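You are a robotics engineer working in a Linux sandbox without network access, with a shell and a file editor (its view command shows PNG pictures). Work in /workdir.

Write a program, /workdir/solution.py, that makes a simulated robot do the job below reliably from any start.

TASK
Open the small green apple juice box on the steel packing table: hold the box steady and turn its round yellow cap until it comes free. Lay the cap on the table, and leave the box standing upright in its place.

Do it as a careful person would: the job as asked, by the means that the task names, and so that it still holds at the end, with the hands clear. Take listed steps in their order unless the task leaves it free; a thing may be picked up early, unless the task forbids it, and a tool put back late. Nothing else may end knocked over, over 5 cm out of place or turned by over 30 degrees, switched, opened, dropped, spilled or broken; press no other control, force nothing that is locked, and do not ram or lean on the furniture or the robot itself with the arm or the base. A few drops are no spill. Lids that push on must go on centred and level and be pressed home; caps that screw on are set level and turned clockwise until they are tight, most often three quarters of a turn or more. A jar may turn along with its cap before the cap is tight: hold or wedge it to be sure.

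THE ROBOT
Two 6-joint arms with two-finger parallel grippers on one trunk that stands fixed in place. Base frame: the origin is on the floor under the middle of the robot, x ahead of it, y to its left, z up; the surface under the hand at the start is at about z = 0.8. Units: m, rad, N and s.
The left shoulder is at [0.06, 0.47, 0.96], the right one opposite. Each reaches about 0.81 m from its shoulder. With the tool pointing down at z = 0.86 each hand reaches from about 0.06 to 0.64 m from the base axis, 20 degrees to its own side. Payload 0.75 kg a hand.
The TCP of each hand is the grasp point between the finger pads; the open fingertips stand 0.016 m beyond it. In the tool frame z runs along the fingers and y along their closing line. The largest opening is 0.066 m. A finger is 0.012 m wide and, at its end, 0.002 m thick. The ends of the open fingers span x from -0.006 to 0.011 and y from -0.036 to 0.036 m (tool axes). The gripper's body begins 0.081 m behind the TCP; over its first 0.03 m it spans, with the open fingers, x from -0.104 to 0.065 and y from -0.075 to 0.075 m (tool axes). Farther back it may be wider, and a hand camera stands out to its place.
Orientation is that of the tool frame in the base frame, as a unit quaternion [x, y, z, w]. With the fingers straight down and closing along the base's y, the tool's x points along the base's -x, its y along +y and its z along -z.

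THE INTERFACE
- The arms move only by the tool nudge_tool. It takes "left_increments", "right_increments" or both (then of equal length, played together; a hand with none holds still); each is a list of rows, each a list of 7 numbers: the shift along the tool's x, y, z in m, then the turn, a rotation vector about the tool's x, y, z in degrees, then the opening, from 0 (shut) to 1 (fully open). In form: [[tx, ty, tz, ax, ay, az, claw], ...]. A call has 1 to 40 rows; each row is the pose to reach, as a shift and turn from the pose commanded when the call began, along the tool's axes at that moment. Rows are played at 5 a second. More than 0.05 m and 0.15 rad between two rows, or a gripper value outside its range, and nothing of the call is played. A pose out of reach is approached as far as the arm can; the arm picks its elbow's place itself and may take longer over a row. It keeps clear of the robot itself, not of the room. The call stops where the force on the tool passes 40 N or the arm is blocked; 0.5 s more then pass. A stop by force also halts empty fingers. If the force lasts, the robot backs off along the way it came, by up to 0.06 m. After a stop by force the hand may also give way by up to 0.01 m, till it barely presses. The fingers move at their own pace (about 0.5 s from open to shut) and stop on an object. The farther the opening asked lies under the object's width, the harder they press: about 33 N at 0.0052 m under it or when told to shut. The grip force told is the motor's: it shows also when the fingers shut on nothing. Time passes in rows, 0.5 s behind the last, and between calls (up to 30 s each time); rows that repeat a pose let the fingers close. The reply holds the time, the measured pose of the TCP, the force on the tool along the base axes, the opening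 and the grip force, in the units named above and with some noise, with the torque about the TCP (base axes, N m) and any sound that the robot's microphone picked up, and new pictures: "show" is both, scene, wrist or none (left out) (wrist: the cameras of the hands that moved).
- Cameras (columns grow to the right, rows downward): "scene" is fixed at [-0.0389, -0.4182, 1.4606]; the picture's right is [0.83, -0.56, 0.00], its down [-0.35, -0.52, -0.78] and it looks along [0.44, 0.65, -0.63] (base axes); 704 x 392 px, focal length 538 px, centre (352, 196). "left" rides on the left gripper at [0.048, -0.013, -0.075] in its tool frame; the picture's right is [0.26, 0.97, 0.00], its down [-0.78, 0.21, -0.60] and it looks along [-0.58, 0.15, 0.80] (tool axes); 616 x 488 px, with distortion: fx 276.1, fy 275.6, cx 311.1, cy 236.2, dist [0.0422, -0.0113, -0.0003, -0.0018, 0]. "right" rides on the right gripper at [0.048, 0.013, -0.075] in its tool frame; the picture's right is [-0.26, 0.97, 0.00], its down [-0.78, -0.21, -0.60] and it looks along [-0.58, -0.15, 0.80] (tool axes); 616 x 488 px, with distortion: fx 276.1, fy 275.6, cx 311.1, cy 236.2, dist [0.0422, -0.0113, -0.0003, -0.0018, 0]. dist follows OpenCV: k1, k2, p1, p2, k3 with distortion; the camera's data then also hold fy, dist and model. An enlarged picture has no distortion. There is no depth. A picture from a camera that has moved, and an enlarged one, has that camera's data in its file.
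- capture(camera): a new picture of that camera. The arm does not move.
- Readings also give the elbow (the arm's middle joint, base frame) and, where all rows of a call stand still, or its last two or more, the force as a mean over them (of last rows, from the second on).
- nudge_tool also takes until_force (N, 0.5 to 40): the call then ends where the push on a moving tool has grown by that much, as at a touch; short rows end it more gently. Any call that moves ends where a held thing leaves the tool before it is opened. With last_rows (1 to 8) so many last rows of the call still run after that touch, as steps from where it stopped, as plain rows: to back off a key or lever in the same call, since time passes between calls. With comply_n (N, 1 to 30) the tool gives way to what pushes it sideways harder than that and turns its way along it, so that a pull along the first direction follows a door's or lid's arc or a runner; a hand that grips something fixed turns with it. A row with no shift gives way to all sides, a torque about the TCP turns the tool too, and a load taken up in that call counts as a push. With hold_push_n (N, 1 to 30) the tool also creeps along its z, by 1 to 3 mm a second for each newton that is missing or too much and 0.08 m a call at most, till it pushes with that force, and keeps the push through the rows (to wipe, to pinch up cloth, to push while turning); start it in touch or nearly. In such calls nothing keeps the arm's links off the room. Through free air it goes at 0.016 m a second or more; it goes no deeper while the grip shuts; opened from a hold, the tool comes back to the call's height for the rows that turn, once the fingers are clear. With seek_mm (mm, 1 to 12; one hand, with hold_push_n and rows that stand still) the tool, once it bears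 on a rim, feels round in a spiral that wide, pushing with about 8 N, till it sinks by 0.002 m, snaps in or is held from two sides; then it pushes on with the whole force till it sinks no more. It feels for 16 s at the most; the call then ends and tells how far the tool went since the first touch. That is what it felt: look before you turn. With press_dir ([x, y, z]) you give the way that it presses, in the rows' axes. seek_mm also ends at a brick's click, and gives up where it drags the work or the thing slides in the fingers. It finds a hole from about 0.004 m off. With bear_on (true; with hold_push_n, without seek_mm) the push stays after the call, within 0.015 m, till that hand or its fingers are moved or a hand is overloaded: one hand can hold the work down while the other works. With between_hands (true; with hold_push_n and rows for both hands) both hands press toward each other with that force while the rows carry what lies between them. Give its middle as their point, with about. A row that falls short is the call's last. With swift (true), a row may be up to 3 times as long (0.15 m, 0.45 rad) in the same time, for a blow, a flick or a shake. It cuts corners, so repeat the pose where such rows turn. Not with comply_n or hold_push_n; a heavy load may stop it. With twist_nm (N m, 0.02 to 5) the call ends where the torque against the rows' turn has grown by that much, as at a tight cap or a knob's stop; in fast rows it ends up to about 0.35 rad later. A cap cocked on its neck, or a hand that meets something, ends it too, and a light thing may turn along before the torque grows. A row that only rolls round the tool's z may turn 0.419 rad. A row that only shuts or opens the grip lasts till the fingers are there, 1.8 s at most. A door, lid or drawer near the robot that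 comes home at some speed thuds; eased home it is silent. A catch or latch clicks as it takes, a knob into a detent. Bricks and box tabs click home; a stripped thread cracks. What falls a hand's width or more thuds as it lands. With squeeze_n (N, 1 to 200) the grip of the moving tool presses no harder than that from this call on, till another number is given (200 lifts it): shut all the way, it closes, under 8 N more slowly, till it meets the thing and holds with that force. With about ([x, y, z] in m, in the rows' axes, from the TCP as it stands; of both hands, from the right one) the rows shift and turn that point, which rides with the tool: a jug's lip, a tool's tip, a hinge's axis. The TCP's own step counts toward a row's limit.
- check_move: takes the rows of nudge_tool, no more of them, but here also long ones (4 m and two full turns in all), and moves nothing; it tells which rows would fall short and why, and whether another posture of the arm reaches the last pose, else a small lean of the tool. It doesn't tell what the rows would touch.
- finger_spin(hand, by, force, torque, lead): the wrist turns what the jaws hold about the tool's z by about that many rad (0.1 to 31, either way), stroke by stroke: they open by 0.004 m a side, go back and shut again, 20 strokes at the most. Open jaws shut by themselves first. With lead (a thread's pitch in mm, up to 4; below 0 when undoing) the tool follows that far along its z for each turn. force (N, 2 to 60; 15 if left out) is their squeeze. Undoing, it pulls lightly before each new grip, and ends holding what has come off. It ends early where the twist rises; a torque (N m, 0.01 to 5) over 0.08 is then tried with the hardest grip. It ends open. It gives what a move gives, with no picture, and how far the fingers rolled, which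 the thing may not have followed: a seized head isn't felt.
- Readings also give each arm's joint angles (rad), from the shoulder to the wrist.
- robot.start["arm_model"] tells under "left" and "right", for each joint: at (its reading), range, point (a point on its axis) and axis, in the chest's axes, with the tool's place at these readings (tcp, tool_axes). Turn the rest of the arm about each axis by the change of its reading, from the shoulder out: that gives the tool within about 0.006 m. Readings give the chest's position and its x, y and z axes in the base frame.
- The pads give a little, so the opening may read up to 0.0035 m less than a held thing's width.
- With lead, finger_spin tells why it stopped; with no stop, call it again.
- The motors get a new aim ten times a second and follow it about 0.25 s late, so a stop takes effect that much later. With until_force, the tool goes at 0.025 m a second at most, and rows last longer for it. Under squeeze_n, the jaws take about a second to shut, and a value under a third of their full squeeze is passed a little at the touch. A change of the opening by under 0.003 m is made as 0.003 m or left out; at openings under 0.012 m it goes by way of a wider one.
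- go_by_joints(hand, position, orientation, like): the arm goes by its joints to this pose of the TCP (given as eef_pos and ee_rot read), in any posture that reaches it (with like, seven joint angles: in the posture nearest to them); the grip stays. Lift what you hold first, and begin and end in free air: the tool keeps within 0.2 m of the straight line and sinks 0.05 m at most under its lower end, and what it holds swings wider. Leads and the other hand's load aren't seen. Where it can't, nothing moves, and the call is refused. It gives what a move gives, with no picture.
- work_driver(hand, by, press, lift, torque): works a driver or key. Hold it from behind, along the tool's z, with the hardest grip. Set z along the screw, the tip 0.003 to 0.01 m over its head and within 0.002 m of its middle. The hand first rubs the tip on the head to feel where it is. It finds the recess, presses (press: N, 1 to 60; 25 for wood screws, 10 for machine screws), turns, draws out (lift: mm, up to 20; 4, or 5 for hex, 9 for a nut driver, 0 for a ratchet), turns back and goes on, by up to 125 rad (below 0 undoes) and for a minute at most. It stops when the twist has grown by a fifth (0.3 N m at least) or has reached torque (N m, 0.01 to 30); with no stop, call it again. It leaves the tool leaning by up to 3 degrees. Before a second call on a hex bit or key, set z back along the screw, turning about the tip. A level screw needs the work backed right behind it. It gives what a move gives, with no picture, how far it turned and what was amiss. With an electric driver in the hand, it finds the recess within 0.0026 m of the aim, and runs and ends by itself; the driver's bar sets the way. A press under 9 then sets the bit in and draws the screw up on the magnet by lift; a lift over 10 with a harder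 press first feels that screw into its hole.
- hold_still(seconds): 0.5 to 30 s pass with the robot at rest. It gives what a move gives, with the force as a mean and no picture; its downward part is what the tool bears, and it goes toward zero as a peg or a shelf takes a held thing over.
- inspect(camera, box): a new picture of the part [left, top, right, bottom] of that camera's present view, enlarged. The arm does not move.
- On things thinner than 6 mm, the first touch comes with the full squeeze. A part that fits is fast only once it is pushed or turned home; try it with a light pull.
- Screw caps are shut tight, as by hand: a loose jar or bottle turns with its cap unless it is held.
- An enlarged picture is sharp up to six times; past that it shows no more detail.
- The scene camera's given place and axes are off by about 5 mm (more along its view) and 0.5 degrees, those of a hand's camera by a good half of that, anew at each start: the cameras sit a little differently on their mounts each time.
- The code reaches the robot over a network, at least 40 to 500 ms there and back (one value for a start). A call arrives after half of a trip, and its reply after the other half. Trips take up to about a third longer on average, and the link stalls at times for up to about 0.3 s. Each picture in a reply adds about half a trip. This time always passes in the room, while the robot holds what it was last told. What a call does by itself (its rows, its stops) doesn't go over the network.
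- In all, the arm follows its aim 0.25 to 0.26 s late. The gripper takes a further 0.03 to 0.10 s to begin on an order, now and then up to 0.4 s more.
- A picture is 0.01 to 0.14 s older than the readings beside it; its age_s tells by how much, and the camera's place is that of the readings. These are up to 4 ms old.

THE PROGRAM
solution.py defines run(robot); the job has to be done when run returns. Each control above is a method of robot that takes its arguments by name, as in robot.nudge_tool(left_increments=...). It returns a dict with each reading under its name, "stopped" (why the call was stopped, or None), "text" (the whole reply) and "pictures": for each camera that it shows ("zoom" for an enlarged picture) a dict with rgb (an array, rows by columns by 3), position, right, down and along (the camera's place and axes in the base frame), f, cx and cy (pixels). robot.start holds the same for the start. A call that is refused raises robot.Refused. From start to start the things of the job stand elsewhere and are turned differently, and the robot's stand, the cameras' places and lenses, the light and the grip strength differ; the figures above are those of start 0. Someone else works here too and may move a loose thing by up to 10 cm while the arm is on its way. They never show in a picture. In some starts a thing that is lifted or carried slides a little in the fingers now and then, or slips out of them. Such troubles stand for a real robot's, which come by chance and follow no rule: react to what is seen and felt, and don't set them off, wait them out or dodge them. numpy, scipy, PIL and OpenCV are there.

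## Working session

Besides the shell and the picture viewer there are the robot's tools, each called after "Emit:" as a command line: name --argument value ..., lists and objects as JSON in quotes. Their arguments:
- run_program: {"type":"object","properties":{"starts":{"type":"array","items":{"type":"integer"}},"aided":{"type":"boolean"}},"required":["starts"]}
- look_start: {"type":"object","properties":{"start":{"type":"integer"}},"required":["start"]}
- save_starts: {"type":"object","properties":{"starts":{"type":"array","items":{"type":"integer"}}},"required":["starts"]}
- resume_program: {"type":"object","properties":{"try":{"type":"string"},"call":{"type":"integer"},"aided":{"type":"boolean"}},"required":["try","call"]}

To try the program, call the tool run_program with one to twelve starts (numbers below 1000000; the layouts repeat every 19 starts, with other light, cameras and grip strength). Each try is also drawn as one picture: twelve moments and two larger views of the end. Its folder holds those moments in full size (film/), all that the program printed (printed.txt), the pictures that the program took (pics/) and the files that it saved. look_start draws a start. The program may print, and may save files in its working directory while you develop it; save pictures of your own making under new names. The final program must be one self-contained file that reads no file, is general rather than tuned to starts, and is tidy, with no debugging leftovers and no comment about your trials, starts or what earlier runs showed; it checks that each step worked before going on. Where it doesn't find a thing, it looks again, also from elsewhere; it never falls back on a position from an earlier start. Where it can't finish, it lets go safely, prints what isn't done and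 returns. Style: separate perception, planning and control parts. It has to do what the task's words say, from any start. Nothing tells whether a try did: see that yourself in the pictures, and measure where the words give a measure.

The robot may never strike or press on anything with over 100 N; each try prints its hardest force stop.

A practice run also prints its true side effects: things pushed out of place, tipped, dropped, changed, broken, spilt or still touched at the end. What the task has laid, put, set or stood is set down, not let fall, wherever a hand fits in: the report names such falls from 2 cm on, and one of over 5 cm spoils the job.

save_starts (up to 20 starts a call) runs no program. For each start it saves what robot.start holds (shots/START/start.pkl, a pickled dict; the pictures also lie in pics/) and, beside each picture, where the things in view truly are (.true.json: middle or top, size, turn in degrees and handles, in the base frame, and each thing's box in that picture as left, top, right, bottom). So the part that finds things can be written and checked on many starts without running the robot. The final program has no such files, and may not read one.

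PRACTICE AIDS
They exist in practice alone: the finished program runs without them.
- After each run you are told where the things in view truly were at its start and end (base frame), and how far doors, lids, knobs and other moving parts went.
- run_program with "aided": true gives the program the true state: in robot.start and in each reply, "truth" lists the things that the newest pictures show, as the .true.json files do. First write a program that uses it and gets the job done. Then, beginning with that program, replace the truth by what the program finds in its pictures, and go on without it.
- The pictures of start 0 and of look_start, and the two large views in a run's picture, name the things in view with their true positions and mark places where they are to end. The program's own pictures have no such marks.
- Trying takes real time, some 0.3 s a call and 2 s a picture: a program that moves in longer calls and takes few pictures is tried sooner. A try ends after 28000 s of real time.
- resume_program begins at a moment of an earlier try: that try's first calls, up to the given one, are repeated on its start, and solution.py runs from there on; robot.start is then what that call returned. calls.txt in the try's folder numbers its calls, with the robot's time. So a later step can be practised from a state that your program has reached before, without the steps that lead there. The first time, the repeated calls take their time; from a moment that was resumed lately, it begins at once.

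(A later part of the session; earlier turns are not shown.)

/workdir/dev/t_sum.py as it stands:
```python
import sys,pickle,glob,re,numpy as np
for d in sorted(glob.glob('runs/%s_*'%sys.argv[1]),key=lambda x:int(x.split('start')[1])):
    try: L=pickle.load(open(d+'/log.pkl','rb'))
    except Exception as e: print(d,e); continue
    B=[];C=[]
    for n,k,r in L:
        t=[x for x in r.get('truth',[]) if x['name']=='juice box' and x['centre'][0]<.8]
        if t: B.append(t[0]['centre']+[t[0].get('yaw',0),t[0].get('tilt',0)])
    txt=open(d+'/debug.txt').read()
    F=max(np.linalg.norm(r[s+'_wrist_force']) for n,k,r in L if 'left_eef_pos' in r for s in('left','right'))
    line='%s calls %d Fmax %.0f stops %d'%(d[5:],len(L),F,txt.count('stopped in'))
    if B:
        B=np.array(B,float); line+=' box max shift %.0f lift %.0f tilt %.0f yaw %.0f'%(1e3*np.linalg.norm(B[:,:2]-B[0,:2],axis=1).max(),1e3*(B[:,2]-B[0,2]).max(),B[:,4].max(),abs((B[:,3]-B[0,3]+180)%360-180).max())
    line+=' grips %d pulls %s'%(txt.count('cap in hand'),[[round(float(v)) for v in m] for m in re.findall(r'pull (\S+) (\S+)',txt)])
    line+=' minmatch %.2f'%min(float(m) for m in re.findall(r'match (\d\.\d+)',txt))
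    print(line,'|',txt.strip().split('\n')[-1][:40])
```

Emit:
run_program --starts '[2013,2014,2015,2016,2017,2018,2019,2020,2021,2022,2023,2024]'

```text
start 2013: the program ran to its end; ended at 99 s after 81 calls; force stops 0; side effects: none; picture: runs/017_start2013/film.png
truly, at the start (base frame, m): juice box middle [0.39, -0.03, 0.859], turned -54.0 degrees; lid middle [0.39, -0.03, 0.916], turned -54.0 degrees; rubber stamp middle [0.51, 0.17, 0.839], turned -90.0 degrees; packing slip middle [0.52, 0.07, 0.8], turned -90.0 degrees; tare key middle [0.517, 0.27, 0.841], slid to -0.0 (shut 0.0, open 0.002); marker pen middle [0.472, 0.35, 0.809], turned -90.0 degrees; void slip middle [0.51, -0.07, 0.8], its own corners [[0.468, -0.01, 0.8], [0.477, -0.135, 0.8], [0.552, -0.13, 0.8], [0.543, -0.005, 0.8]], 100% lying open; label roll middle [0.58, -0.05, 0.838], turned -90.0 degrees; print key middle [0.677, 0.055, 0.89], slid to -0.0 (shut 0.0, open 0.002); nut bag middle [0.6, -0.23, 0.815]; label printer middle [0.727, 0.09, 0.844], turned -90.0 degrees; parcel scale middle [0.638, 0.35, 0.826], turned -90.0 degrees
truly, at the end (base frame, m): juice box middle [0.394, -0.033, 0.859], turned -57.0 degrees; rubber stamp middle [0.51, 0.17, 0.839], turned -90.0 degrees; packing slip middle [0.52, 0.07, 0.8], turned -90.0 degrees; lid middle [0.346, -0.159, 0.805], turned 149.0 degrees; marker pen middle [0.472, 0.35, 0.809], turned -90.0 degrees; void slip middle [0.51, -0.07, 0.8], its own corners [[0.468, -0.01, 0.8], [0.477, -0.135, 0.8], [0.552, -0.13, 0.8], [0.543, -0.005, 0.8]], 100% lying open; label roll middle [0.58, -0.05, 0.838], turned -90.0 degrees; print key middle [0.677, 0.055, 0.89], slid to -0.0 (shut 0.0, open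 0.002); nut bag middle [0.6, -0.23, 0.815]; label printer middle [0.727, 0.09, 0.844], turned -90.0 degrees; parcel scale middle [0.638, 0.35, 0.826], turned -90.0 degrees
truly, parts that move: tare key slides from 0 (shut) to 2 (open) mm: -0 at the start, -0 to -0 on the way, -0 at the end; print key slides from 0 (shut) to 2 (open) mm: -0 at the start, -0 to -0 on the way, -0 at the end; printer lid turns from 0 (shut) to 100 (open) degrees: -0 at the start, -0 to -0 on the way, -0 at the end; tape gun roller turns from 0 (shut) to 360 (open) degrees: 0 at the start, 0 to 0 on the way, 0 at the end; tape gun roll turns from 0 (shut) to 360 (open) degrees: -0 at the start, -0 to -0 on the way, -0 at the end
Done: the box stands open in its place and its cap lies on the table.

start 2014: the program ran to its end; ended at 124 s after 83 calls; force stops 0; side effects: none; picture: runs/017_start2014/film.png
truly, at the start (base frame, m): juice box middle [0.319, -0.011, 0.859], turned -63.0 degrees; lid middle [0.319, -0.011, 0.916], turned -63.0 degrees; void slip middle [0.51, -0.17, 0.8], its own corners [[0.468, -0.11, 0.8], [0.477, -0.235, 0.8], [0.552, -0.23, 0.8], [0.543, -0.105, 0.8]], 100% lying open; label roll middle [0.58, -0.15, 0.838], turned -90.0 degrees; packing slip middle [0.52, -0.03, 0.8], turned -90.0 degrees; rubber stamp middle [0.51, 0.07, 0.839], turned -90.0 degrees; tare key middle [0.517, 0.17, 0.841], slid to -0.0 (shut 0.0, open 0.002); marker pen middle [0.472, 0.25, 0.809], turned -90.0 degrees; nut bag middle [0.6, -0.33, 0.815]; print key middle [0.677, -0.045, 0.89], slid to -0.0 (shut 0.0, open 0.002); ink pad middle [0.715, -0.185, 0.808], turned -90.0 degrees
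truly, at the end (base frame, m): juice box middle [0.325, -0.014, 0.859], turned -62.0 degrees; lid middle [0.35, -0.147, 0.805], turned 170.0 degrees; void slip middle [0.51, -0.17, 0.8], its own corners [[0.468, -0.11, 0.8], [0.477, -0.235, 0.8], [0.552, -0.23, 0.8], [0.543, -0.105, 0.8]], 100% lying open; label roll middle [0.58, -0.15, 0.838], turned -90.0 degrees; packing slip middle [0.52, -0.03, 0.8], turned -90.0 degrees; tare key middle [0.517, 0.17, 0.841], slid to -0.0 (shut 0.0, open 0.002); rubber stamp middle [0.51, 0.07, 0.839], turned -90.0 degrees; marker pen middle [0.472, 0.25, 0.809], turned -90.0 degrees; print key middle [0.677, -0.045, 0.89], slid to -0.0 (shut 0.0, open 0.002); nut bag middle [0.6, -0.33, 0.815]; ink pad middle [0.715, -0.185, 0.808], turned -90.0 degrees
truly, parts that move: tare key slides from 0 (shut) to 2 (open) mm: -0 at the start, -0 to -0 on the way, -0 at the end; print key slides from 0 (shut) to 2 (open) mm: -0 at the start, -0 to -0 on the way, -0 at the end; printer lid turns from 0 (shut) to 100 (open) degrees: -0 at the start, -0 to -0 on the way, -0 at the end
Done: the box stands open in its place and its cap lies on the table.

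start 2015: the program ran to its end; ended at 125 s after 81 calls; force stops 0; side effects: none; picture: runs/017_start2015/film.png
truly, at the start (base frame, m): juice box middle [0.339, -0.035, 0.859], turned -161.0 degrees; lid middle [0.339, -0.035, 0.916], turned -161.0 degrees; tare key middle [0.567, 0.17, 0.841], slid to -0.0 (shut 0.0, open 0.002); rubber stamp middle [0.56, 0.07, 0.839], turned -90.0 degrees; marker pen middle [0.522, 0.25, 0.809], turned -90.0 degrees; packing slip middle [0.57, -0.03, 0.8], turned -90.0 degrees; void slip middle [0.56, -0.17, 0.8], its own corners [[0.518, -0.11, 0.8], [0.527, -0.235, 0.8], [0.602, -0.23, 0.8], [0.593, -0.105, 0.8]], 100% lying open; parcel scale middle [0.688, 0.25, 0.826], turned -90.0 degrees; label roll middle [0.63, -0.15, 0.838], turned -90.0 degrees; print key middle [0.727, -0.045, 0.89], slid to -0.0 (shut 0.0, open 0.002)
truly, at the end (base frame, m): juice box middle [0.338, -0.037, 0.859], turned -162.0 degrees; tare key middle [0.567, 0.17, 0.841], slid to -0.0 (shut 0.0, open 0.002); rubber stamp middle [0.56, 0.07, 0.839], turned -90.0 degrees; lid middle [0.353, -0.183, 0.805], turned 73.0 degrees; packing slip middle [0.57, -0.03, 0.8], turned -90.0 degrees; void slip middle [0.56, -0.17, 0.8], its own corners [[0.518, -0.11, 0.8], [0.527, -0.235, 0.8], [0.602, -0.23, 0.8], [0.593, -0.105, 0.8]], 100% lying open; parcel scale middle [0.688, 0.25, 0.826], turned -90.0 degrees; label roll middle [0.63, -0.15, 0.838], turned -90.0 degrees; print key middle [0.727, -0.045, 0.89], slid to -0.0 (shut 0.0, open 0.002)
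truly, parts that move: tare key slides from 0 (shut) to 2 (open) mm: -0 at the start, -0 to -0 on the way, -0 at the end; print key slides from 0 (shut) to 2 (open) mm: -0 at the start, -0 to -0 on the way, -0 at the end
Done: the box stands open in its place and its cap lies on the table.

start 2016: the program ran to its end; ended at 126 s after 98 calls; force stops 0; side effects: none; picture: runs/017_start2016/film.png
truly, at the start (base frame, m): juice box middle [0.453, 0.08, 0.859], turned -12.0 degrees; lid middle [0.453, 0.08, 0.916], turned -12.0 degrees; void slip middle [0.51, -0.12, 0.8], its own corners [[0.468, -0.06, 0.8], [0.477, -0.185, 0.8], [0.552, -0.18, 0.8], [0.543, -0.055, 0.8]], 100% lying open; packing slip middle [0.52, 0.02, 0.8], turned -90.0 degrees; label roll middle [0.58, -0.1, 0.838], turned -90.0 degrees; rubber stamp middle [0.51, 0.12, 0.839], turned -90.0 degrees; print key middle [0.677, 0.005, 0.89], slid to -0.0 (shut 0.0, open 0.002); tare key middle [0.517, 0.22, 0.841], slid to -0.0 (shut 0.0, open 0.002); nut bag middle [0.6, -0.28, 0.815]; marker pen middle [0.472, 0.3, 0.809], turned -90.0 degrees; ink pad middle [0.715, -0.135, 0.808], turned -90.0 degrees; label printer middle [0.727, 0.04, 0.844], turned -90.0 degrees; printer lid middle [0.763, 0.04, 0.903], turned to -0.0 degrees (shut 0.0, open 100.0)
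truly, at the end (base frame, m): juice box middle [0.455, 0.084, 0.859], turned -12.0 degrees; void slip middle [0.51, -0.12, 0.8], its own corners [[0.468, -0.06, 0.8], [0.477, -0.185, 0.8], [0.552, -0.18, 0.8], [0.543, -0.055, 0.8]], 100% lying open; packing slip middle [0.52, 0.02, 0.8], turned -90.0 degrees; label roll middle [0.58, -0.1, 0.838], turned -90.0 degrees; rubber stamp middle [0.51, 0.12, 0.839], turned -90.0 degrees; lid middle [0.353, 0.233, 0.805], turned -15.0 degrees; print key middle [0.677, 0.005, 0.89], slid to -0.0 (shut 0.0, open 0.002); tare key middle [0.517, 0.22, 0.841], slid to -0.0 (shut 0.0, open 0.002); nut bag middle [0.6, -0.28, 0.815]; marker pen middle [0.472, 0.3, 0.809], turned -90.0 degrees; ink pad middle [0.715, -0.135, 0.808], turned -90.0 degrees; label printer middle [0.727, 0.04, 0.844], turned -90.0 degrees; printer lid middle [0.763, 0.04, 0.903], turned to -0.0 degrees (shut 0.0, open 100.0)
truly, parts that move: print key slides from 0 (shut) to 2 (open) mm: -0 at the start, -0 to -0 on the way, -0 at the end; tare key slides from 0 (shut) to 2 (open) mm: -0 at the start, -0 to -0 on the way, -0 at the end; printer lid turns from 0 (shut) to 100 (open) degrees: -0 at the start, -0 to -0 on the way, -0 at the end; long parcel carton right flap turns from 90 (shut) to -10 (open) degrees: 0 at the start, 0 to 0 on the way, 0 at the end
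Done: the box stands open in its place and its cap lies on the table.

start 2017: the program ran to its end; ended at 115 s after 81 calls; force stops 0; side effects: none; picture: runs/017_start2017/film.png
truly, at the start (base frame, m): juice box middle [0.424, 0.078, 0.859], turned -153.0 degrees; lid middle [0.424, 0.078, 0.916], turned -153.0 degrees; tare key middle [0.517, 0.27, 0.841], slid to -0.0 (shut 0.0, open 0.002); marker pen middle [0.472, 0.35, 0.809], turned -90.0 degrees; void slip middle [0.51, -0.07, 0.8], its own corners [[0.468, -0.01, 0.8], [0.477, -0.135, 0.8], [0.552, -0.13, 0.8], [0.543, -0.005, 0.8]], 100% lying open; rubber stamp middle [0.51, 0.17, 0.839], turned -90.0 degrees; label roll middle [0.58, -0.05, 0.838], turned -90.0 degrees; packing slip middle [0.52, 0.07, 0.8], turned -90.0 degrees; nut bag middle [0.6, -0.23, 0.815]; parcel scale middle [0.638, 0.35, 0.826], turned -90.0 degrees; print key middle [0.677, 0.055, 0.89], slid to -0.0 (shut 0.0, open 0.002); ink pad middle [0.715, -0.085, 0.808], turned -90.0 degrees
truly, at the end (base frame, m): juice box middle [0.425, 0.082, 0.859], turned -152.0 degrees; lid middle [0.349, 0.211, 0.805], turned -89.0 degrees; tare key middle [0.517, 0.27, 0.841], slid to -0.0 (shut 0.0, open 0.002); void slip middle [0.51, -0.07, 0.8], its own corners [[0.468, -0.01, 0.8], [0.477, -0.135, 0.8], [0.552, -0.13, 0.8], [0.543, -0.005, 0.8]], 100% lying open; marker pen middle [0.472, 0.35, 0.809], turned -90.0 degrees; rubber stamp middle [0.51, 0.17, 0.839], turned -90.0 degrees; label roll middle [0.58, -0.05, 0.838], turned -90.0 degrees; packing slip middle [0.52, 0.07, 0.8], turned -90.0 degrees; nut bag middle [0.6, -0.23, 0.815]; parcel scale middle [0.638, 0.35, 0.826],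 turned -90.0 degrees; print key middle [0.677, 0.055, 0.89], slid to -0.0 (shut 0.0, open 0.002); ink pad middle [0.715, -0.085, 0.808], turned -90.0 degrees
truly, parts that move: tare key slides from 0 (shut) to 2 (open) mm: -0 at the start, -0 to -0 on the way, -0 at the end; print key slides from 0 (shut) to 2 (open) mm: -0 at the start, -0 to -0 on the way, -0 at the end; long parcel carton right flap turns from 90 (shut) to -10 (open) degrees: 0 at the start, 0 to 0 on the way, 0 at the end; printer lid turns from 0 (shut) to 100 (open) degrees: -0 at the start, -0 to -0 on the way, -0 at the end
Done: the box stands open in its place and its cap lies on the table.

start 2018: the program ran to its end; ended at 100 s after 78 calls; force stops 0; side effects: none; picture: runs/017_start2018/film.png
truly, at the start (base frame, m): juice box middle [0.35, 0.116, 0.859], turned -170.0 degrees; lid middle [0.35, 0.116, 0.916], turned -170.0 degrees; void slip middle [0.51, -0.12, 0.8], its own corners [[0.468, -0.06, 0.8], [0.477, -0.185, 0.8], [0.552, -0.18, 0.8], [0.543, -0.055, 0.8]], 100% lying open; packing slip middle [0.52, 0.02, 0.8], turned -90.0 degrees; label roll middle [0.58, -0.1, 0.838], turned -90.0 degrees; rubber stamp middle [0.51, 0.12, 0.839], turned -90.0 degrees; marker pen middle [0.472, 0.3, 0.809], turned -90.0 degrees; tare key middle [0.517, 0.22, 0.841], slid to -0.0 (shut 0.0, open 0.002); long parcel carton right flap middle [0.397, 0.661, 1.049], turned to 0.0 degrees (shut 90.0, open -10.0); print key middle [0.677, 0.005, 0.89], slid to -0.0 (shut 0.0, open 0.002); nut bag middle [0.6, -0.28, 0.815]; ink pad middle [0.715, -0.135, 0.808], turned -90.0 degrees; label printer middle [0.727, 0.04, 0.844], turned -90.0 degrees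; parcel scale middle [0.638, 0.3, 0.826], turned -90.0 degrees; printer lid middle [0.763, 0.04, 0.903], turned to -0.0 degrees (shut 0.0, open 100.0)
truly, at the end (base frame, m): juice box middle [0.353, 0.118, 0.859], turned -170.0 degrees; void slip middle [0.51, -0.12, 0.8], its own corners [[0.468, -0.06, 0.8], [0.477, -0.185, 0.8], [0.552, -0.18, 0.8], [0.543, -0.055, 0.8]], 100% lying open; packing slip middle [0.52, 0.02, 0.8], turned -90.0 degrees; label roll middle [0.58, -0.1, 0.838], turned -90.0 degrees; rubber stamp middle [0.51, 0.12, 0.839], turned -90.0 degrees; lid middle [0.35, 0.266, 0.805], turned 172.0 degrees; marker pen middle [0.472, 0.3, 0.809], turned -90.0 degrees; tare key middle [0.517, 0.22, 0.841], slid to -0.0 (shut 0.0, open 0.002); print key middle [0.677, 0.005, 0.89], slid to -0.0 (shut 0.0, open 0.002); nut bag middle [0.6, -0.28, 0.815]; ink pad middle [0.715, -0.135, 0.808], turned -90.0 degrees; label printer middle [0.727, 0.04, 0.844], turned -90.0 degrees; parcel scale middle [0.638, 0.3, 0.826], turned -90.0 degrees; printer lid middle [0.763, 0.04, 0.903], turned to -0.0 degrees (shut 0.0, open 100.0)
truly, parts that move: tare key slides from 0 (shut) to 2 (open) mm: -0 at the start, -0 to -0 on the way, -0 at the end; long parcel carton right flap turns from 90 (shut) to -10 (open) degrees: 0 at the start, 0 to 0 on the way, 0 at the end; print key slides from 0 (shut) to 2 (open) mm: -0 at the start, -0 to -0 on the way, -0 at the end; printer lid turns from 0 (shut) to 100 (open) degrees: -0 at the start, -0 to -0 on the way, -0 at the end; long parcel carton front flap turns from 90 (shut) to -10 (open) degrees: -10 at the start, -10 to -10 on the way, -10 at the end
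Done: the box stands open in its place and its cap lies on the table.

start 2019: the program ran to its end; ended at 101 s after 80 calls; force stops 0; side effects: none; picture: runs/017_start2019/film.png
truly, at the start (base frame, m): juice box middle [0.398, 0.092, 0.859], turned -99.0 degrees; lid middle [0.398, 0.092, 0.916], turned -99.0 degrees; void slip middle [0.51, -0.12, 0.8], its own corners [[0.468, -0.06, 0.8], [0.477, -0.185, 0.8], [0.552, -0.18, 0.8], [0.543, -0.055, 0.8]], 100% lying open; label roll middle [0.58, -0.1, 0.838], turned -90.0 degrees; packing slip middle [0.52, 0.02, 0.8], turned -90.0 degrees; rubber stamp middle [0.51, 0.12, 0.839], turned -90.0 degrees; print key middle [0.677, 0.005, 0.89], slid to -0.0 (shut 0.0, open 0.002); nut bag middle [0.6, -0.28, 0.815]; tare key middle [0.517, 0.22, 0.841], slid to -0.0 (shut 0.0, open 0.002); marker pen middle [0.472, 0.3, 0.809], turned -90.0 degrees; ink pad middle [0.715, -0.135, 0.808], turned -90.0 degrees; label printer middle [0.727, 0.04, 0.844], turned -90.0 degrees
truly, at the end (base frame, m): juice box middle [0.4, 0.096, 0.859], turned -98.0 degrees; void slip middle [0.51, -0.12, 0.8], its own corners [[0.468, -0.06, 0.8], [0.477, -0.185, 0.8], [0.552, -0.18, 0.8], [0.543, -0.055, 0.8]], 100% lying open; label roll middle [0.58, -0.1, 0.838], turned -90.0 degrees; packing slip middle [0.52, 0.02, 0.8], turned -90.0 degrees; rubber stamp middle [0.51, 0.12, 0.839], turned -90.0 degrees; lid middle [0.35, 0.231, 0.805], turned -82.0 degrees; print key middle [0.677, 0.005, 0.89], slid to -0.0 (shut 0.0, open 0.002); nut bag middle [0.6, -0.28, 0.815]; tare key middle [0.517, 0.22, 0.841], slid to -0.0 (shut 0.0, open 0.002); marker pen middle [0.472, 0.3, 0.809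], turned -90.0 degrees; ink pad middle [0.715, -0.135, 0.808], turned -90.0 degrees; label printer middle [0.727, 0.04, 0.844], turned -90.0 degrees
truly, parts that move: print key slides from 0 (shut) to 2 (open) mm: -0 at the start, -0 to -0 on the way, -0 at the end; tare key slides from 0 (shut) to 2 (open) mm: -0 at the start, -0 to -0 on the way, -0 at the end; printer lid turns from 0 (shut) to 100 (open) degrees: -0 at the start, -0 to -0 on the way, -0 at the end; long parcel carton right flap turns from 90 (shut) to -10 (open) degrees: 0 at the start, 0 to 0 on the way, 0 at the end
Done: the box stands open in its place and its cap lies on the table.

start 2020: the program ran to its end; ended at 101 s after 83 calls; force stops 0; side effects: none; picture: runs/017_start2020/film.png
truly, at the start (base frame, m): juice box middle [0.24, 0.132, 0.859], turned 85.0 degrees; lid middle [0.24, 0.132, 0.916], turned 85.0 degrees; void slip middle [0.51, -0.07, 0.8], its own corners [[0.468, -0.01, 0.8], [0.477, -0.135, 0.8], [0.552, -0.13, 0.8], [0.543, -0.005, 0.8]], 100% lying open; packing slip middle [0.52, 0.07, 0.8], turned -90.0 degrees; marker pen middle [0.472, 0.35, 0.809], turned -90.0 degrees; long parcel carton right flap middle [0.397, 0.711, 1.049], turned to 0.0 degrees (shut 90.0, open -10.0); rubber stamp middle [0.51, 0.17, 0.839], turned -90.0 degrees; label roll middle [0.58, -0.05, 0.838], turned -90.0 degrees; tare key middle [0.517, 0.27, 0.841], slid to -0.0 (shut 0.0, open 0.002); print key middle [0.677, 0.055, 0.89], slid to -0.0 (shut 0.0, open 0.002); parcel scale middle [0.638, 0.35, 0.826], turned -90.0 degrees; nut bag middle [0.6, -0.23, 0.815]
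truly, at the end (base frame, m): juice box middle [0.241, 0.134, 0.859], turned 91.0 degrees; void slip middle [0.51, -0.07, 0.8], its own corners [[0.468, -0.01, 0.8], [0.477, -0.135, 0.8], [0.552, -0.13, 0.8], [0.543, -0.005, 0.8]], 100% lying open; lid middle [0.351, 0.278, 0.805], turned 88.0 degrees; packing slip middle [0.52, 0.07, 0.8], turned -90.0 degrees; rubber stamp middle [0.51, 0.17, 0.839], turned -90.0 degrees; marker pen middle [0.472, 0.35, 0.809], turned -90.0 degrees; label roll middle [0.58, -0.05, 0.838], turned -90.0 degrees; tare key middle [0.517, 0.27, 0.841], slid to -0.0 (shut 0.0, open 0.002); print key middle [0.677, 0.055, 0.89], slid to -0.0 (shut 0.0, open 0.002); nut bag middle [0.6, -0.23, 0.815]; parcel scale middle [0.638, 0.35, 0.826], turned -90.0 degrees
truly, parts that move: long parcel carton right flap turns from 90 (shut) to -10 (open) degrees: 0 at the start, 0 to 0 on the way, 0 at the end; tare key slides from 0 (shut) to 2 (open) mm: -0 at the start, -0 to -0 on the way, -0 at the end; print key slides from 0 (shut) to 2 (open) mm: -0 at the start, -0 to -0 on the way, -0 at the end; long parcel carton front flap turns from 90 (shut) to -10 (open) degrees: -10 at the start, -10 to -10 on the way, -10 at the end
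Done: the box stands open in its place and its cap lies on the table.

start 2021: the program ran to its end; ended at 134 s after 81 calls; force stops 0; side effects: none; picture: runs/017_start2021/film.png
truly, at the start (base frame, m): juice box middle [0.382, -0.19, 0.859], turned -43.0 degrees; long parcel carton right flap middle [0.397, 0.611, 1.049], turned to 0.0 degrees (shut 90.0, open -10.0); lid middle [0.382, -0.19, 0.916], turned -43.0 degrees; long parcel carton back flap middle [0.498, 0.708, 1.048], turned to -7.0 degrees (shut 90.0, open -10.0); long parcel carton middle [0.39, 0.699, 0.901], turned -85.0 degrees; marker pen middle [0.472, 0.25, 0.809], turned -90.0 degrees; nut bag middle [0.6, -0.33, 0.815]; custard puff case front flap middle [0.702, 0.663, 1.094], turned to 99.0 degrees (shut 90.0, open -10.0); void slip middle [0.51, -0.17, 0.8], its own corners [[0.468, -0.11, 0.8], [0.477, -0.235, 0.8], [0.552, -0.23, 0.8], [0.543, -0.105, 0.8]], 100% lying open; tare key middle [0.517, 0.17, 0.841], slid to -0.0 (shut 0.0, open 0.002); label roll middle [0.58, -0.15, 0.838], turned -90.0 degrees; tape gun roll middle [0.575, -0.64, 0.888], turned to -0.0 degrees (shut 0.0, open 360.0); parcel scale middle [0.638, 0.25, 0.826], turned -90.0 degrees; tape gun roller middle [0.518, -0.64, 0.812], turned to 0.0 degrees (shut 0.0, open 360.0); custard puff case right flap middle [0.821, 0.488, 1.181], turned to -8.0 degrees (shut 90.0, open -10.0)
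truly, at the end (base frame, m): juice box middle [0.386, -0.194, 0.859], turned -45.0 degrees; long parcel carton right flap middle [0.397, 0.611, 1.049], turned to 0.0 degrees (shut 90.0, open -10.0); long parcel carton back flap middle [0.498, 0.708, 1.048], turned to -7.0 degrees (shut 90.0, open -10.0); lid middle [0.352, -0.316, 0.805], turned 143.0 degrees; long parcel carton middle [0.39, 0.699, 0.901], turned -85.0 degrees; marker pen middle [0.472, 0.25, 0.809], turned -90.0 degrees; custard puff case front flap middle [0.702, 0.663, 1.094], turned to 99.0 degrees (shut 90.0, open -10.0); nut bag middle [0.6, -0.33, 0.815]; void slip middle [0.51, -0.17, 0.8], its own corners [[0.468, -0.11, 0.8], [0.477, -0.235, 0.8], [0.552, -0.23, 0.8], [0.543, -0.105, 0.8]], 100% lying open; tare key middle [0.517, 0.17, 0.841], slid to -0.0 (shut 0.0, open 0.002); label roll middle [0.58, -0.15, 0.838], turned -90.0 degrees; parcel scale middle [0.638, 0.25, 0.826], turned -90.0 degrees; tape gun roll middle [0.575, -0.64, 0.888], turned to -0.0 degrees (shut 0.0, open 360.0); tape gun roller middle [0.518, -0.64, 0.812], turned to 0.0 degrees (shut 0.0, open 360.0); custard puff case right flap middle [0.821, 0.488, 1.181], turned to -8.0 degrees (shut 90.0, open -10.0)
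truly, parts that move: long parcel carton right flap turns from 90 (shut) to -10 (open) degrees: 0 at the start, 0 to 0 on the way, 0 at the end; long parcel carton back flap turns from 90 (shut) to -10 (open) degrees: -7 at the start, -7 to -7 on the way, -7 at the end; custard puff case front flap turns from 90 (shut) to -10 (open) degrees: 99 at the start, 99 to 99 on the way, 99 at the end; tare key slides from 0 (shut) to 2 (open) mm: -0 at the start, -0 to -0 on the way, -0 at the end; tape gun roll turns from 0 (shut) to 360 (open) degrees: -0 at the start, -0 to -0 on the way, -0 at the end; tape gun roller turns from 0 (shut) to 360 (open) degrees: 0 at the start, 0 to 0 on the way, 0 at the end; custard puff case right flap turns from 90 (shut) to -10 (open) degrees: -8 at the start, -8 to -8 on the way, -8 at the end; print key slides from 0 (shut) to 2 (open) mm: -0 at the start, -0 to -0 on the way, -0 at the end
Done: the box stands open in its place and its cap lies on the table.

start 2022: the program ran to its end; ended at 95 s after 78 calls; force stops 0; side effects: none; picture: runs/017_start2022/film.png
truly, at the start (base frame, m): juice box middle [0.241, 0.058, 0.859], turned 73.0 degrees; lid middle [0.241, 0.058, 0.916], turned 73.0 degrees; tare key middle [0.517, 0.27, 0.841], slid to -0.0 (shut 0.0, open 0.002); marker pen middle [0.472, 0.35, 0.809], turned -90.0 degrees; void slip middle [0.51, -0.07, 0.8], its own corners [[0.468, -0.01, 0.8], [0.477, -0.135, 0.8], [0.552, -0.13, 0.8], [0.543, -0.005, 0.8]], 100% lying open; rubber stamp middle [0.51, 0.17, 0.839], turned -90.0 degrees; label roll middle [0.58, -0.05, 0.838], turned -90.0 degrees; parcel scale middle [0.638, 0.35, 0.826], turned -90.0 degrees; packing slip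 middle [0.52, 0.07, 0.8], turned -90.0 degrees; nut bag middle [0.6, -0.23, 0.815]; print key middle [0.677, 0.055, 0.89], slid to -0.0 (shut 0.0, open 0.002); ink pad middle [0.715, -0.085, 0.808], turned -90.0 degrees; label printer middle [0.727, 0.09, 0.844], turned -90.0 degrees; printer lid middle [0.763, 0.09, 0.903], turned to -0.0 degrees (shut 0.0, open 100.0)
truly, at the end (base frame, m): juice box middle [0.241, 0.063, 0.859], turned 78.0 degrees; tare key middle [0.517, 0.27, 0.841], slid to -0.0 (shut 0.0, open 0.002); marker pen middle [0.472, 0.35, 0.809], turned -90.0 degrees; void slip middle [0.51, -0.07, 0.8], its own corners [[0.468, -0.01, 0.8], [0.477, -0.135, 0.8], [0.552, -0.13, 0.8], [0.543, -0.005, 0.8]], 100% lying open; lid middle [0.396, 0.191, 0.805], turned 82.0 degrees; rubber stamp middle [0.51, 0.17, 0.839], turned -90.0 degrees; label roll middle [0.58, -0.05, 0.838], turned -90.0 degrees; packing slip middle [0.52, 0.07, 0.8], turned -90.0 degrees; parcel scale middle [0.638, 0.35, 0.826], turned -90.0 degrees; nut bag middle [0.6, -0.23, 0.815]; print key middle [0.677, 0.055, 0.89], slid to -0.0 (shut 0.0, open 0.002); ink pad middle [0.715, -0.085, 0.808], turned -90.0 degrees; label printer middle [0.727, 0.09, 0.844], turned -90.0 degrees; printer lid middle [0.763, 0.09, 0.903], turned to -0.0 degrees (shut 0.0, open 100.0)
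truly, parts that move: tare key slides from 0 (shut) to 2 (open) mm: -0 at the start, -0 to -0 on the way, -0 at the end; print key slides from 0 (shut) to 2 (open) mm: -0 at the start, -0 to -0 on the way, -0 at the end; printer lid turns from 0 (shut) to 100 (open) degrees: -0 at the start, -0 to -0 on the way, -0 at the end; long parcel carton right flap turns from 90 (shut) to -10 (open) degrees: 0 at the start, 0 to 0 on the way, 0 at the end
Done: the box stands open in its place and its cap lies on the table.

start 2023: the program ran to its end; ended at 126 s after 89 calls; force stops 0; side effects: none; picture: runs/017_start2023/film.png
truly, at the start (base frame, m): juice box middle [0.371, -0.053, 0.859], turned 110.0 degrees; lid middle [0.371, -0.053, 0.916], turned 110.0 degrees; rubber stamp middle [0.51, 0.17, 0.839], turned -90.0 degrees; packing slip middle [0.52, 0.07, 0.8], turned -90.0 degrees; tare key middle [0.517, 0.27, 0.841], slid to -0.0 (shut 0.0, open 0.002); void slip middle [0.51, -0.07, 0.8], its own corners [[0.468, -0.01, 0.8], [0.477, -0.135, 0.8], [0.552, -0.13, 0.8], [0.543, -0.005, 0.8]], 100% lying open; label roll middle [0.58, -0.05, 0.838], turned -90.0 degrees; print key middle [0.677, 0.055, 0.89], slid to -0.0 (shut 0.0, open 0.002); label printer middle [0.727, 0.09, 0.844], turned -90.0 degrees; nut bag middle [0.6, -0.23, 0.815]; parcel scale middle [0.638, 0.35, 0.826], turned -90.0 degrees; printer lid middle [0.763, 0.09, 0.903], turned to -0.0 degrees (shut 0.0, open 100.0)
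truly, at the end (base frame, m): juice box middle [0.375, -0.056, 0.859], turned 106.0 degrees; rubber stamp middle [0.51, 0.17, 0.839], turned -90.0 degrees; packing slip middle [0.52, 0.07, 0.8], turned -90.0 degrees; lid middle [0.35, -0.2, 0.805], turned -22.0 degrees; void slip middle [0.51, -0.07, 0.8], its own corners [[0.468, -0.01, 0.8], [0.477, -0.135, 0.8], [0.552, -0.13, 0.8], [0.543, -0.005, 0.8]], 100% lying open; label roll middle [0.58, -0.05, 0.838], turned -90.0 degrees; label printer middle [0.727, 0.09, 0.844], turned -90.0 degrees; nut bag middle [0.6, -0.23, 0.815]; parcel scale middle [0.638, 0.35, 0.826], turned -90.0 degrees; printer lid middle [0.763, 0.09, 0.903], turned to -0.0 degrees (shut 0.0, open 100.0)
truly, parts that move: tare key slides from 0 (shut) to 2 (open) mm: -0 at the start, -0 to -0 on the way, -0 at the end; print key slides from 0 (shut) to 2 (open) mm: -0 at the start, -0 to -0 on the way, -0 at the end; printer lid turns from 0 (shut) to 100 (open) degrees: -0 at the start, -0 to -0 on the way, -0 at the end
Done: the box stands open in its place and its cap lies on the table.

start 2024: the program ran to its end; ended at 120 s after 82 calls; force stops 0; side effects: none; picture: runs/017_start2024/film.png
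truly, at the start (base frame, m): juice box middle [0.424, 0.099, 0.859], turned -36.0 degrees; lid middle [0.424, 0.099, 0.916], turned -36.0 degrees; packing slip middle [0.57, 0.02, 0.8], turned -90.0 degrees; void slip middle [0.56, -0.12, 0.8], its own corners [[0.518, -0.06, 0.8], [0.527, -0.185, 0.8], [0.602, -0.18, 0.8], [0.593, -0.055, 0.8]], 100% lying open; rubber stamp middle [0.56, 0.12, 0.839], turned -90.0 degrees; label roll middle [0.63, -0.1, 0.838], turned -90.0 degrees; tare key middle [0.567, 0.22, 0.841], slid to -0.0 (shut 0.0, open 0.002); print key middle [0.727, 0.005, 0.89], slid to -0.0 (shut 0.0, open 0.002); marker pen middle [0.522, 0.3, 0.809], turned -90.0 degrees; nut bag middle [0.65, -0.28, 0.815]
truly, at the end (base frame, m): juice box middle [0.426, 0.103, 0.859], turned -37.0 degrees; packing slip middle [0.57, 0.02, 0.8], turned -90.0 degrees; void slip middle [0.56, -0.12, 0.8], its own corners [[0.518, -0.06, 0.8], [0.527, -0.185, 0.8], [0.602, -0.18, 0.8], [0.593, -0.055, 0.8]], 100% lying open; rubber stamp middle [0.56, 0.12, 0.839], turned -90.0 degrees; lid middle [0.349, 0.236, 0.805], turned 3.0 degrees; label roll middle [0.63, -0.1, 0.838], turned -90.0 degrees; tare key middle [0.567, 0.22, 0.841], slid to -0.0 (shut 0.0, open 0.002); print key middle [0.727, 0.005, 0.89], slid to -0.0 (shut 0.0, open 0.002); marker pen middle [0.522, 0.3, 0.809], turned -90.0 degrees; nut bag middle [0.65, -0.28, 0.815]
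truly, parts that move: tare key slides from 0 (shut) to 2 (open) mm: -0 at the start, -0 to -0 on the way, -0 at the end; print key slides from 0 (shut) to 2 (open) mm: -0 at the start, -0 to -0 on the way, -0 at the end; printer lid turns from 0 (shut) to 100 (open) degrees: -0 at the start, -0 to -0 on the way, -0 at the end; long parcel carton right flap turns from 90 (shut) to -10 (open) degrees: 0 at the start, 0 to 0 on the way, 0 at the end
Done: the box stands open in its place and its cap lies on the table.
```

```bash
cd /workdir; python3 dev/t_sum.py 017; for d in runs/017_*; do echo "$d $(grep -E '^(mount)' $d/debug.txt | tr '\n' ' ' | sed 's/\([0-9]\.[0-9][0-9]\)[0-9]*/\1/g') $(grep -E '^cap in hand|^box in hand' $d/debug.txt | sed 's/cap in hand//' | tr '\n' ' ')"; done; grep -h -E "out of reach|refused|stopped" runs/017_*/debug.txt | cut -c1-250 | head; grep -h -E "^cap \[|^laid" runs/017_*/debug.txt | cut -c1-100
```

```text
017_start2013 calls 82 Fmax 34 stops 0 grips 3 pulls [[7, 0], [24, 0], [34, 0]] minmatch 0.90 | Done: the box stands open in its place a
017_start2014 calls 84 Fmax 32 stops 0 grips 3 pulls [[8, 0], [22, 0], [31, 0]] minmatch 0.84 | Done: the box stands open in its place a
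017_start2015 calls 82 Fmax 27 stops 0 grips 3 pulls [[10, 0], [22, 0], [34, 0]] minmatch 0.91 | Done: the box stands open in its place a
017_start2016 calls 99 Fmax 34 stops 0 grips 3 pulls [[8, 0], [25, 0], [34, 0]] minmatch 0.85 | Done: the box stands open in its place a
017_start2017 calls 82 Fmax 28 stops 0 grips 3 pulls [[12, 0], [21, 0], [31, 0]] minmatch 0.87 | Done: the box stands open in its place a
017_start2018 calls 79 Fmax 25 stops 0 grips 3 pulls [[8, 0], [19, 0], [30, 0]] minmatch 0.91 | Done: the box stands open in its place a
017_start2019 calls 81 Fmax 27 stops 0 grips 3 pulls [[10, 0], [19, 0], [34, 0]] minmatch 0.85 | Done: the box stands open in its place a
017_start2020 calls 84 Fmax 32 stops 0 grips 3 pulls [[9, 0], [19, 0], [32, 0]] minmatch 0.84 | Done: the box stands open in its place a
017_start2021 calls 82 Fmax 23 stops 0 grips 3 pulls [[9, 0], [20, 0], [31, 0]] minmatch 0.91 | Done: the box stands open in its place a
017_start2022 calls 79 Fmax 23 stops 0 grips 3 pulls [[9, 0], [17, 0], [31, 0]] minmatch 0.85 | Done: the box stands open in its place a
017_start2023 calls 90 Fmax 27 stops 0 grips 3 pulls [[9, 0], [18, 0], [33, 0]] minmatch 0.87 | Done: the box stands open in its place a
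017_start2024 calls 83 Fmax 31 stops 0 grips 3 pulls [[11, 0], [19, 0], [31, 0]] minmatch 0.89 | Done: the box stands open in its place a
runs/017_start2013 mount left [-1.6 -1.5  0.5] 0.77 mount right [-0.9 -3.9 -3.1] 0.80  box in hand [-1.6  0.4  5. ]  [ 1.2 -0.3 15.3]  [ 1.9 -0.5 12.3]  [ 1.5 -0.2 13.5] 
runs/017_start2014 mount left [ 1.2  3.3 -5.3] 0.85 mount right [-1.8 -0.9  6.2] 0.77  box in hand [-1.1 -1.6  5. ]  [ 0.1 -0.3 15.2]  [ 0.4 -0.7 12.2]  [-0.1 -0.4 13.4] 
runs/017_start2015 mount left [-1.8  2.7  4. ] 0.84 mount right [ 0.2  0.3 -1.7] 0.76  box in hand [-1.4  0.2  5.1]  [-0.5 -0.3 15.2]  [-0.1 -0.8 14.6]  [-0.8 -0.7 13.5] 
runs/017_start2016 mount left [ 2.5  2.  -3.8] 0.78 mount right [-5.6 -0.6  4.9] 0.70  box in hand [-0.8 -0.4  5.1]  [-1.   0.4 13. ]  [ 1.2 -0.6 16.1]  [-0.2  0.  13.1] 
runs/017_start2017 mount left [ 1.6 -0.2  4.7] 0.66 mount right [ 0.8 -3.3 -2.3] 0.75  box in hand [-2.   0.6  4. ]  [ 0.9 -1.2 12.4]  [-0.3 -0.9 13.8]  [ 1.7 -0.9 14.5] 
runs/017_start2018 mount left [-2.4  1.5  3.6] 0.79 mount right [ 4.9  2.1 -5.4] 0.77  box in hand [-1.2  0.1  3.8]  [ 0.6 -0.4 12.1]  [ 0.4 -0.7 12.9]  [ 1.4  1.7 13. ] 
runs/017_start2019 mount left [0.  2.8 1.4] 0.73 mount right [-1.5  3.7 -2.2] 0.69  box in hand [-1.2 -0.5  3.3]  [ 0.2  1.3 13.4]  [ 0.5  0.7 12.6]  [-0.9 -0.2 13.4] 
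runs/017_start2020 mount left [-4.9  1.7 -0.5] 0.73 mount right [-0.5 -4.2  5.7] 0.79  box in hand [0.1 0.2 4.6]  [ 0.7 -0.2 13.9]  [ 0.7 -0.6 14.6]  [ 1.1  0.9 12.7] 
runs/017_start2021 mount left [ 1.   1.9 -0.4] 0.75 mount right [-1.   0.7 -1.7] 0.76  box in hand [-2.5 -1.   4.9]  [ 2.2 -0.7 12.7]  [ 1.1 -0.3 12.6]  [ 2.  -0.1 13.1] 
runs/017_start2022 mount left [0.6 0.5 0.7] 0.78 mount right [ 2.  -0.5  1.4] 0.75  box in hand [-1.8 -2.   5.1]  [ 2.3 -0.2 13.1]  [ 0.9 -0.9 13.6]  [ 2.4  0.2 13.2] 
runs/017_start2023 mount left [ 2.5  1.9 -2.3] 0.82 mount right [ 0.6 -2.2  0.4] 0.77  box in hand [-1.7 -0.5  5.6]  [ 1.5 -0.1 15. ]  [-0.4 -0.7 14.1]  [ 2.3 -0.6 14.5] 
runs/017_start2024 mount left [-3.5  1.6 -0.1] 0.74 mount right [ 4.3 -1.9 -5.6] 0.75  box in hand [-2.7  0.1  5. ]  [ 0.9 -0.5 15. ]  [ 0.8 -0.4 11.3]  [ 1.6 -0.8 14.3] 
laid at [ 348.7 -162.6  805.8] True
cap [ 342.4 -156.   800. ] size 1.00 misfit 0.004
laid at [ 352.  -152.1  805.8] True
cap [ 343.7 -145.7  800. ] size 0.98 misfit 0.006
laid at [ 350.4 -182.4  806.6] True
cap [ 320.5 -117.2  800. ] size 1.26 misfit 0.322
cap [ 359.1 -189.1  800. ] size 1.00 misfit 0.035
laid at [350.8 221.1 805.8] True
cap [359.7 234.5 800. ] size 1.02 misfit 0.017
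laid at [352.  215.3 805.6] True
cap [348.3 235.7 800. ] size 0.98 misfit 0.006
laid at [349.9 260.4 805.7] True
cap [347.7 270.9 800. ] size 0.99 misfit 0.006
laid at [351.7 234.1 805.7] True
cap [365.6 238.6 800. ] size 1.01 misfit 0.008
laid at [351.9 275.6 805.3] True
cap [336.4 278.5 800. ] size 0.98 misfit 0.010
laid at [ 353.2 -315.6  806.5] True
cap [ 367.1 -303.4  800. ] size 1.01 misfit 0.009
laid at [395.2 187.7 806.1] True
cap [385.2 183.  800. ] size 1.00 misfit 0.008
laid at [ 352.3 -200.5  806.6] True
cap [ 351.7 -207.   800. ] size 1.00 misfit 0.010
laid at [350.7 238.5 806.7] True
cap [335.  244.9 800. ] size 0.99 misfit 0.005
```

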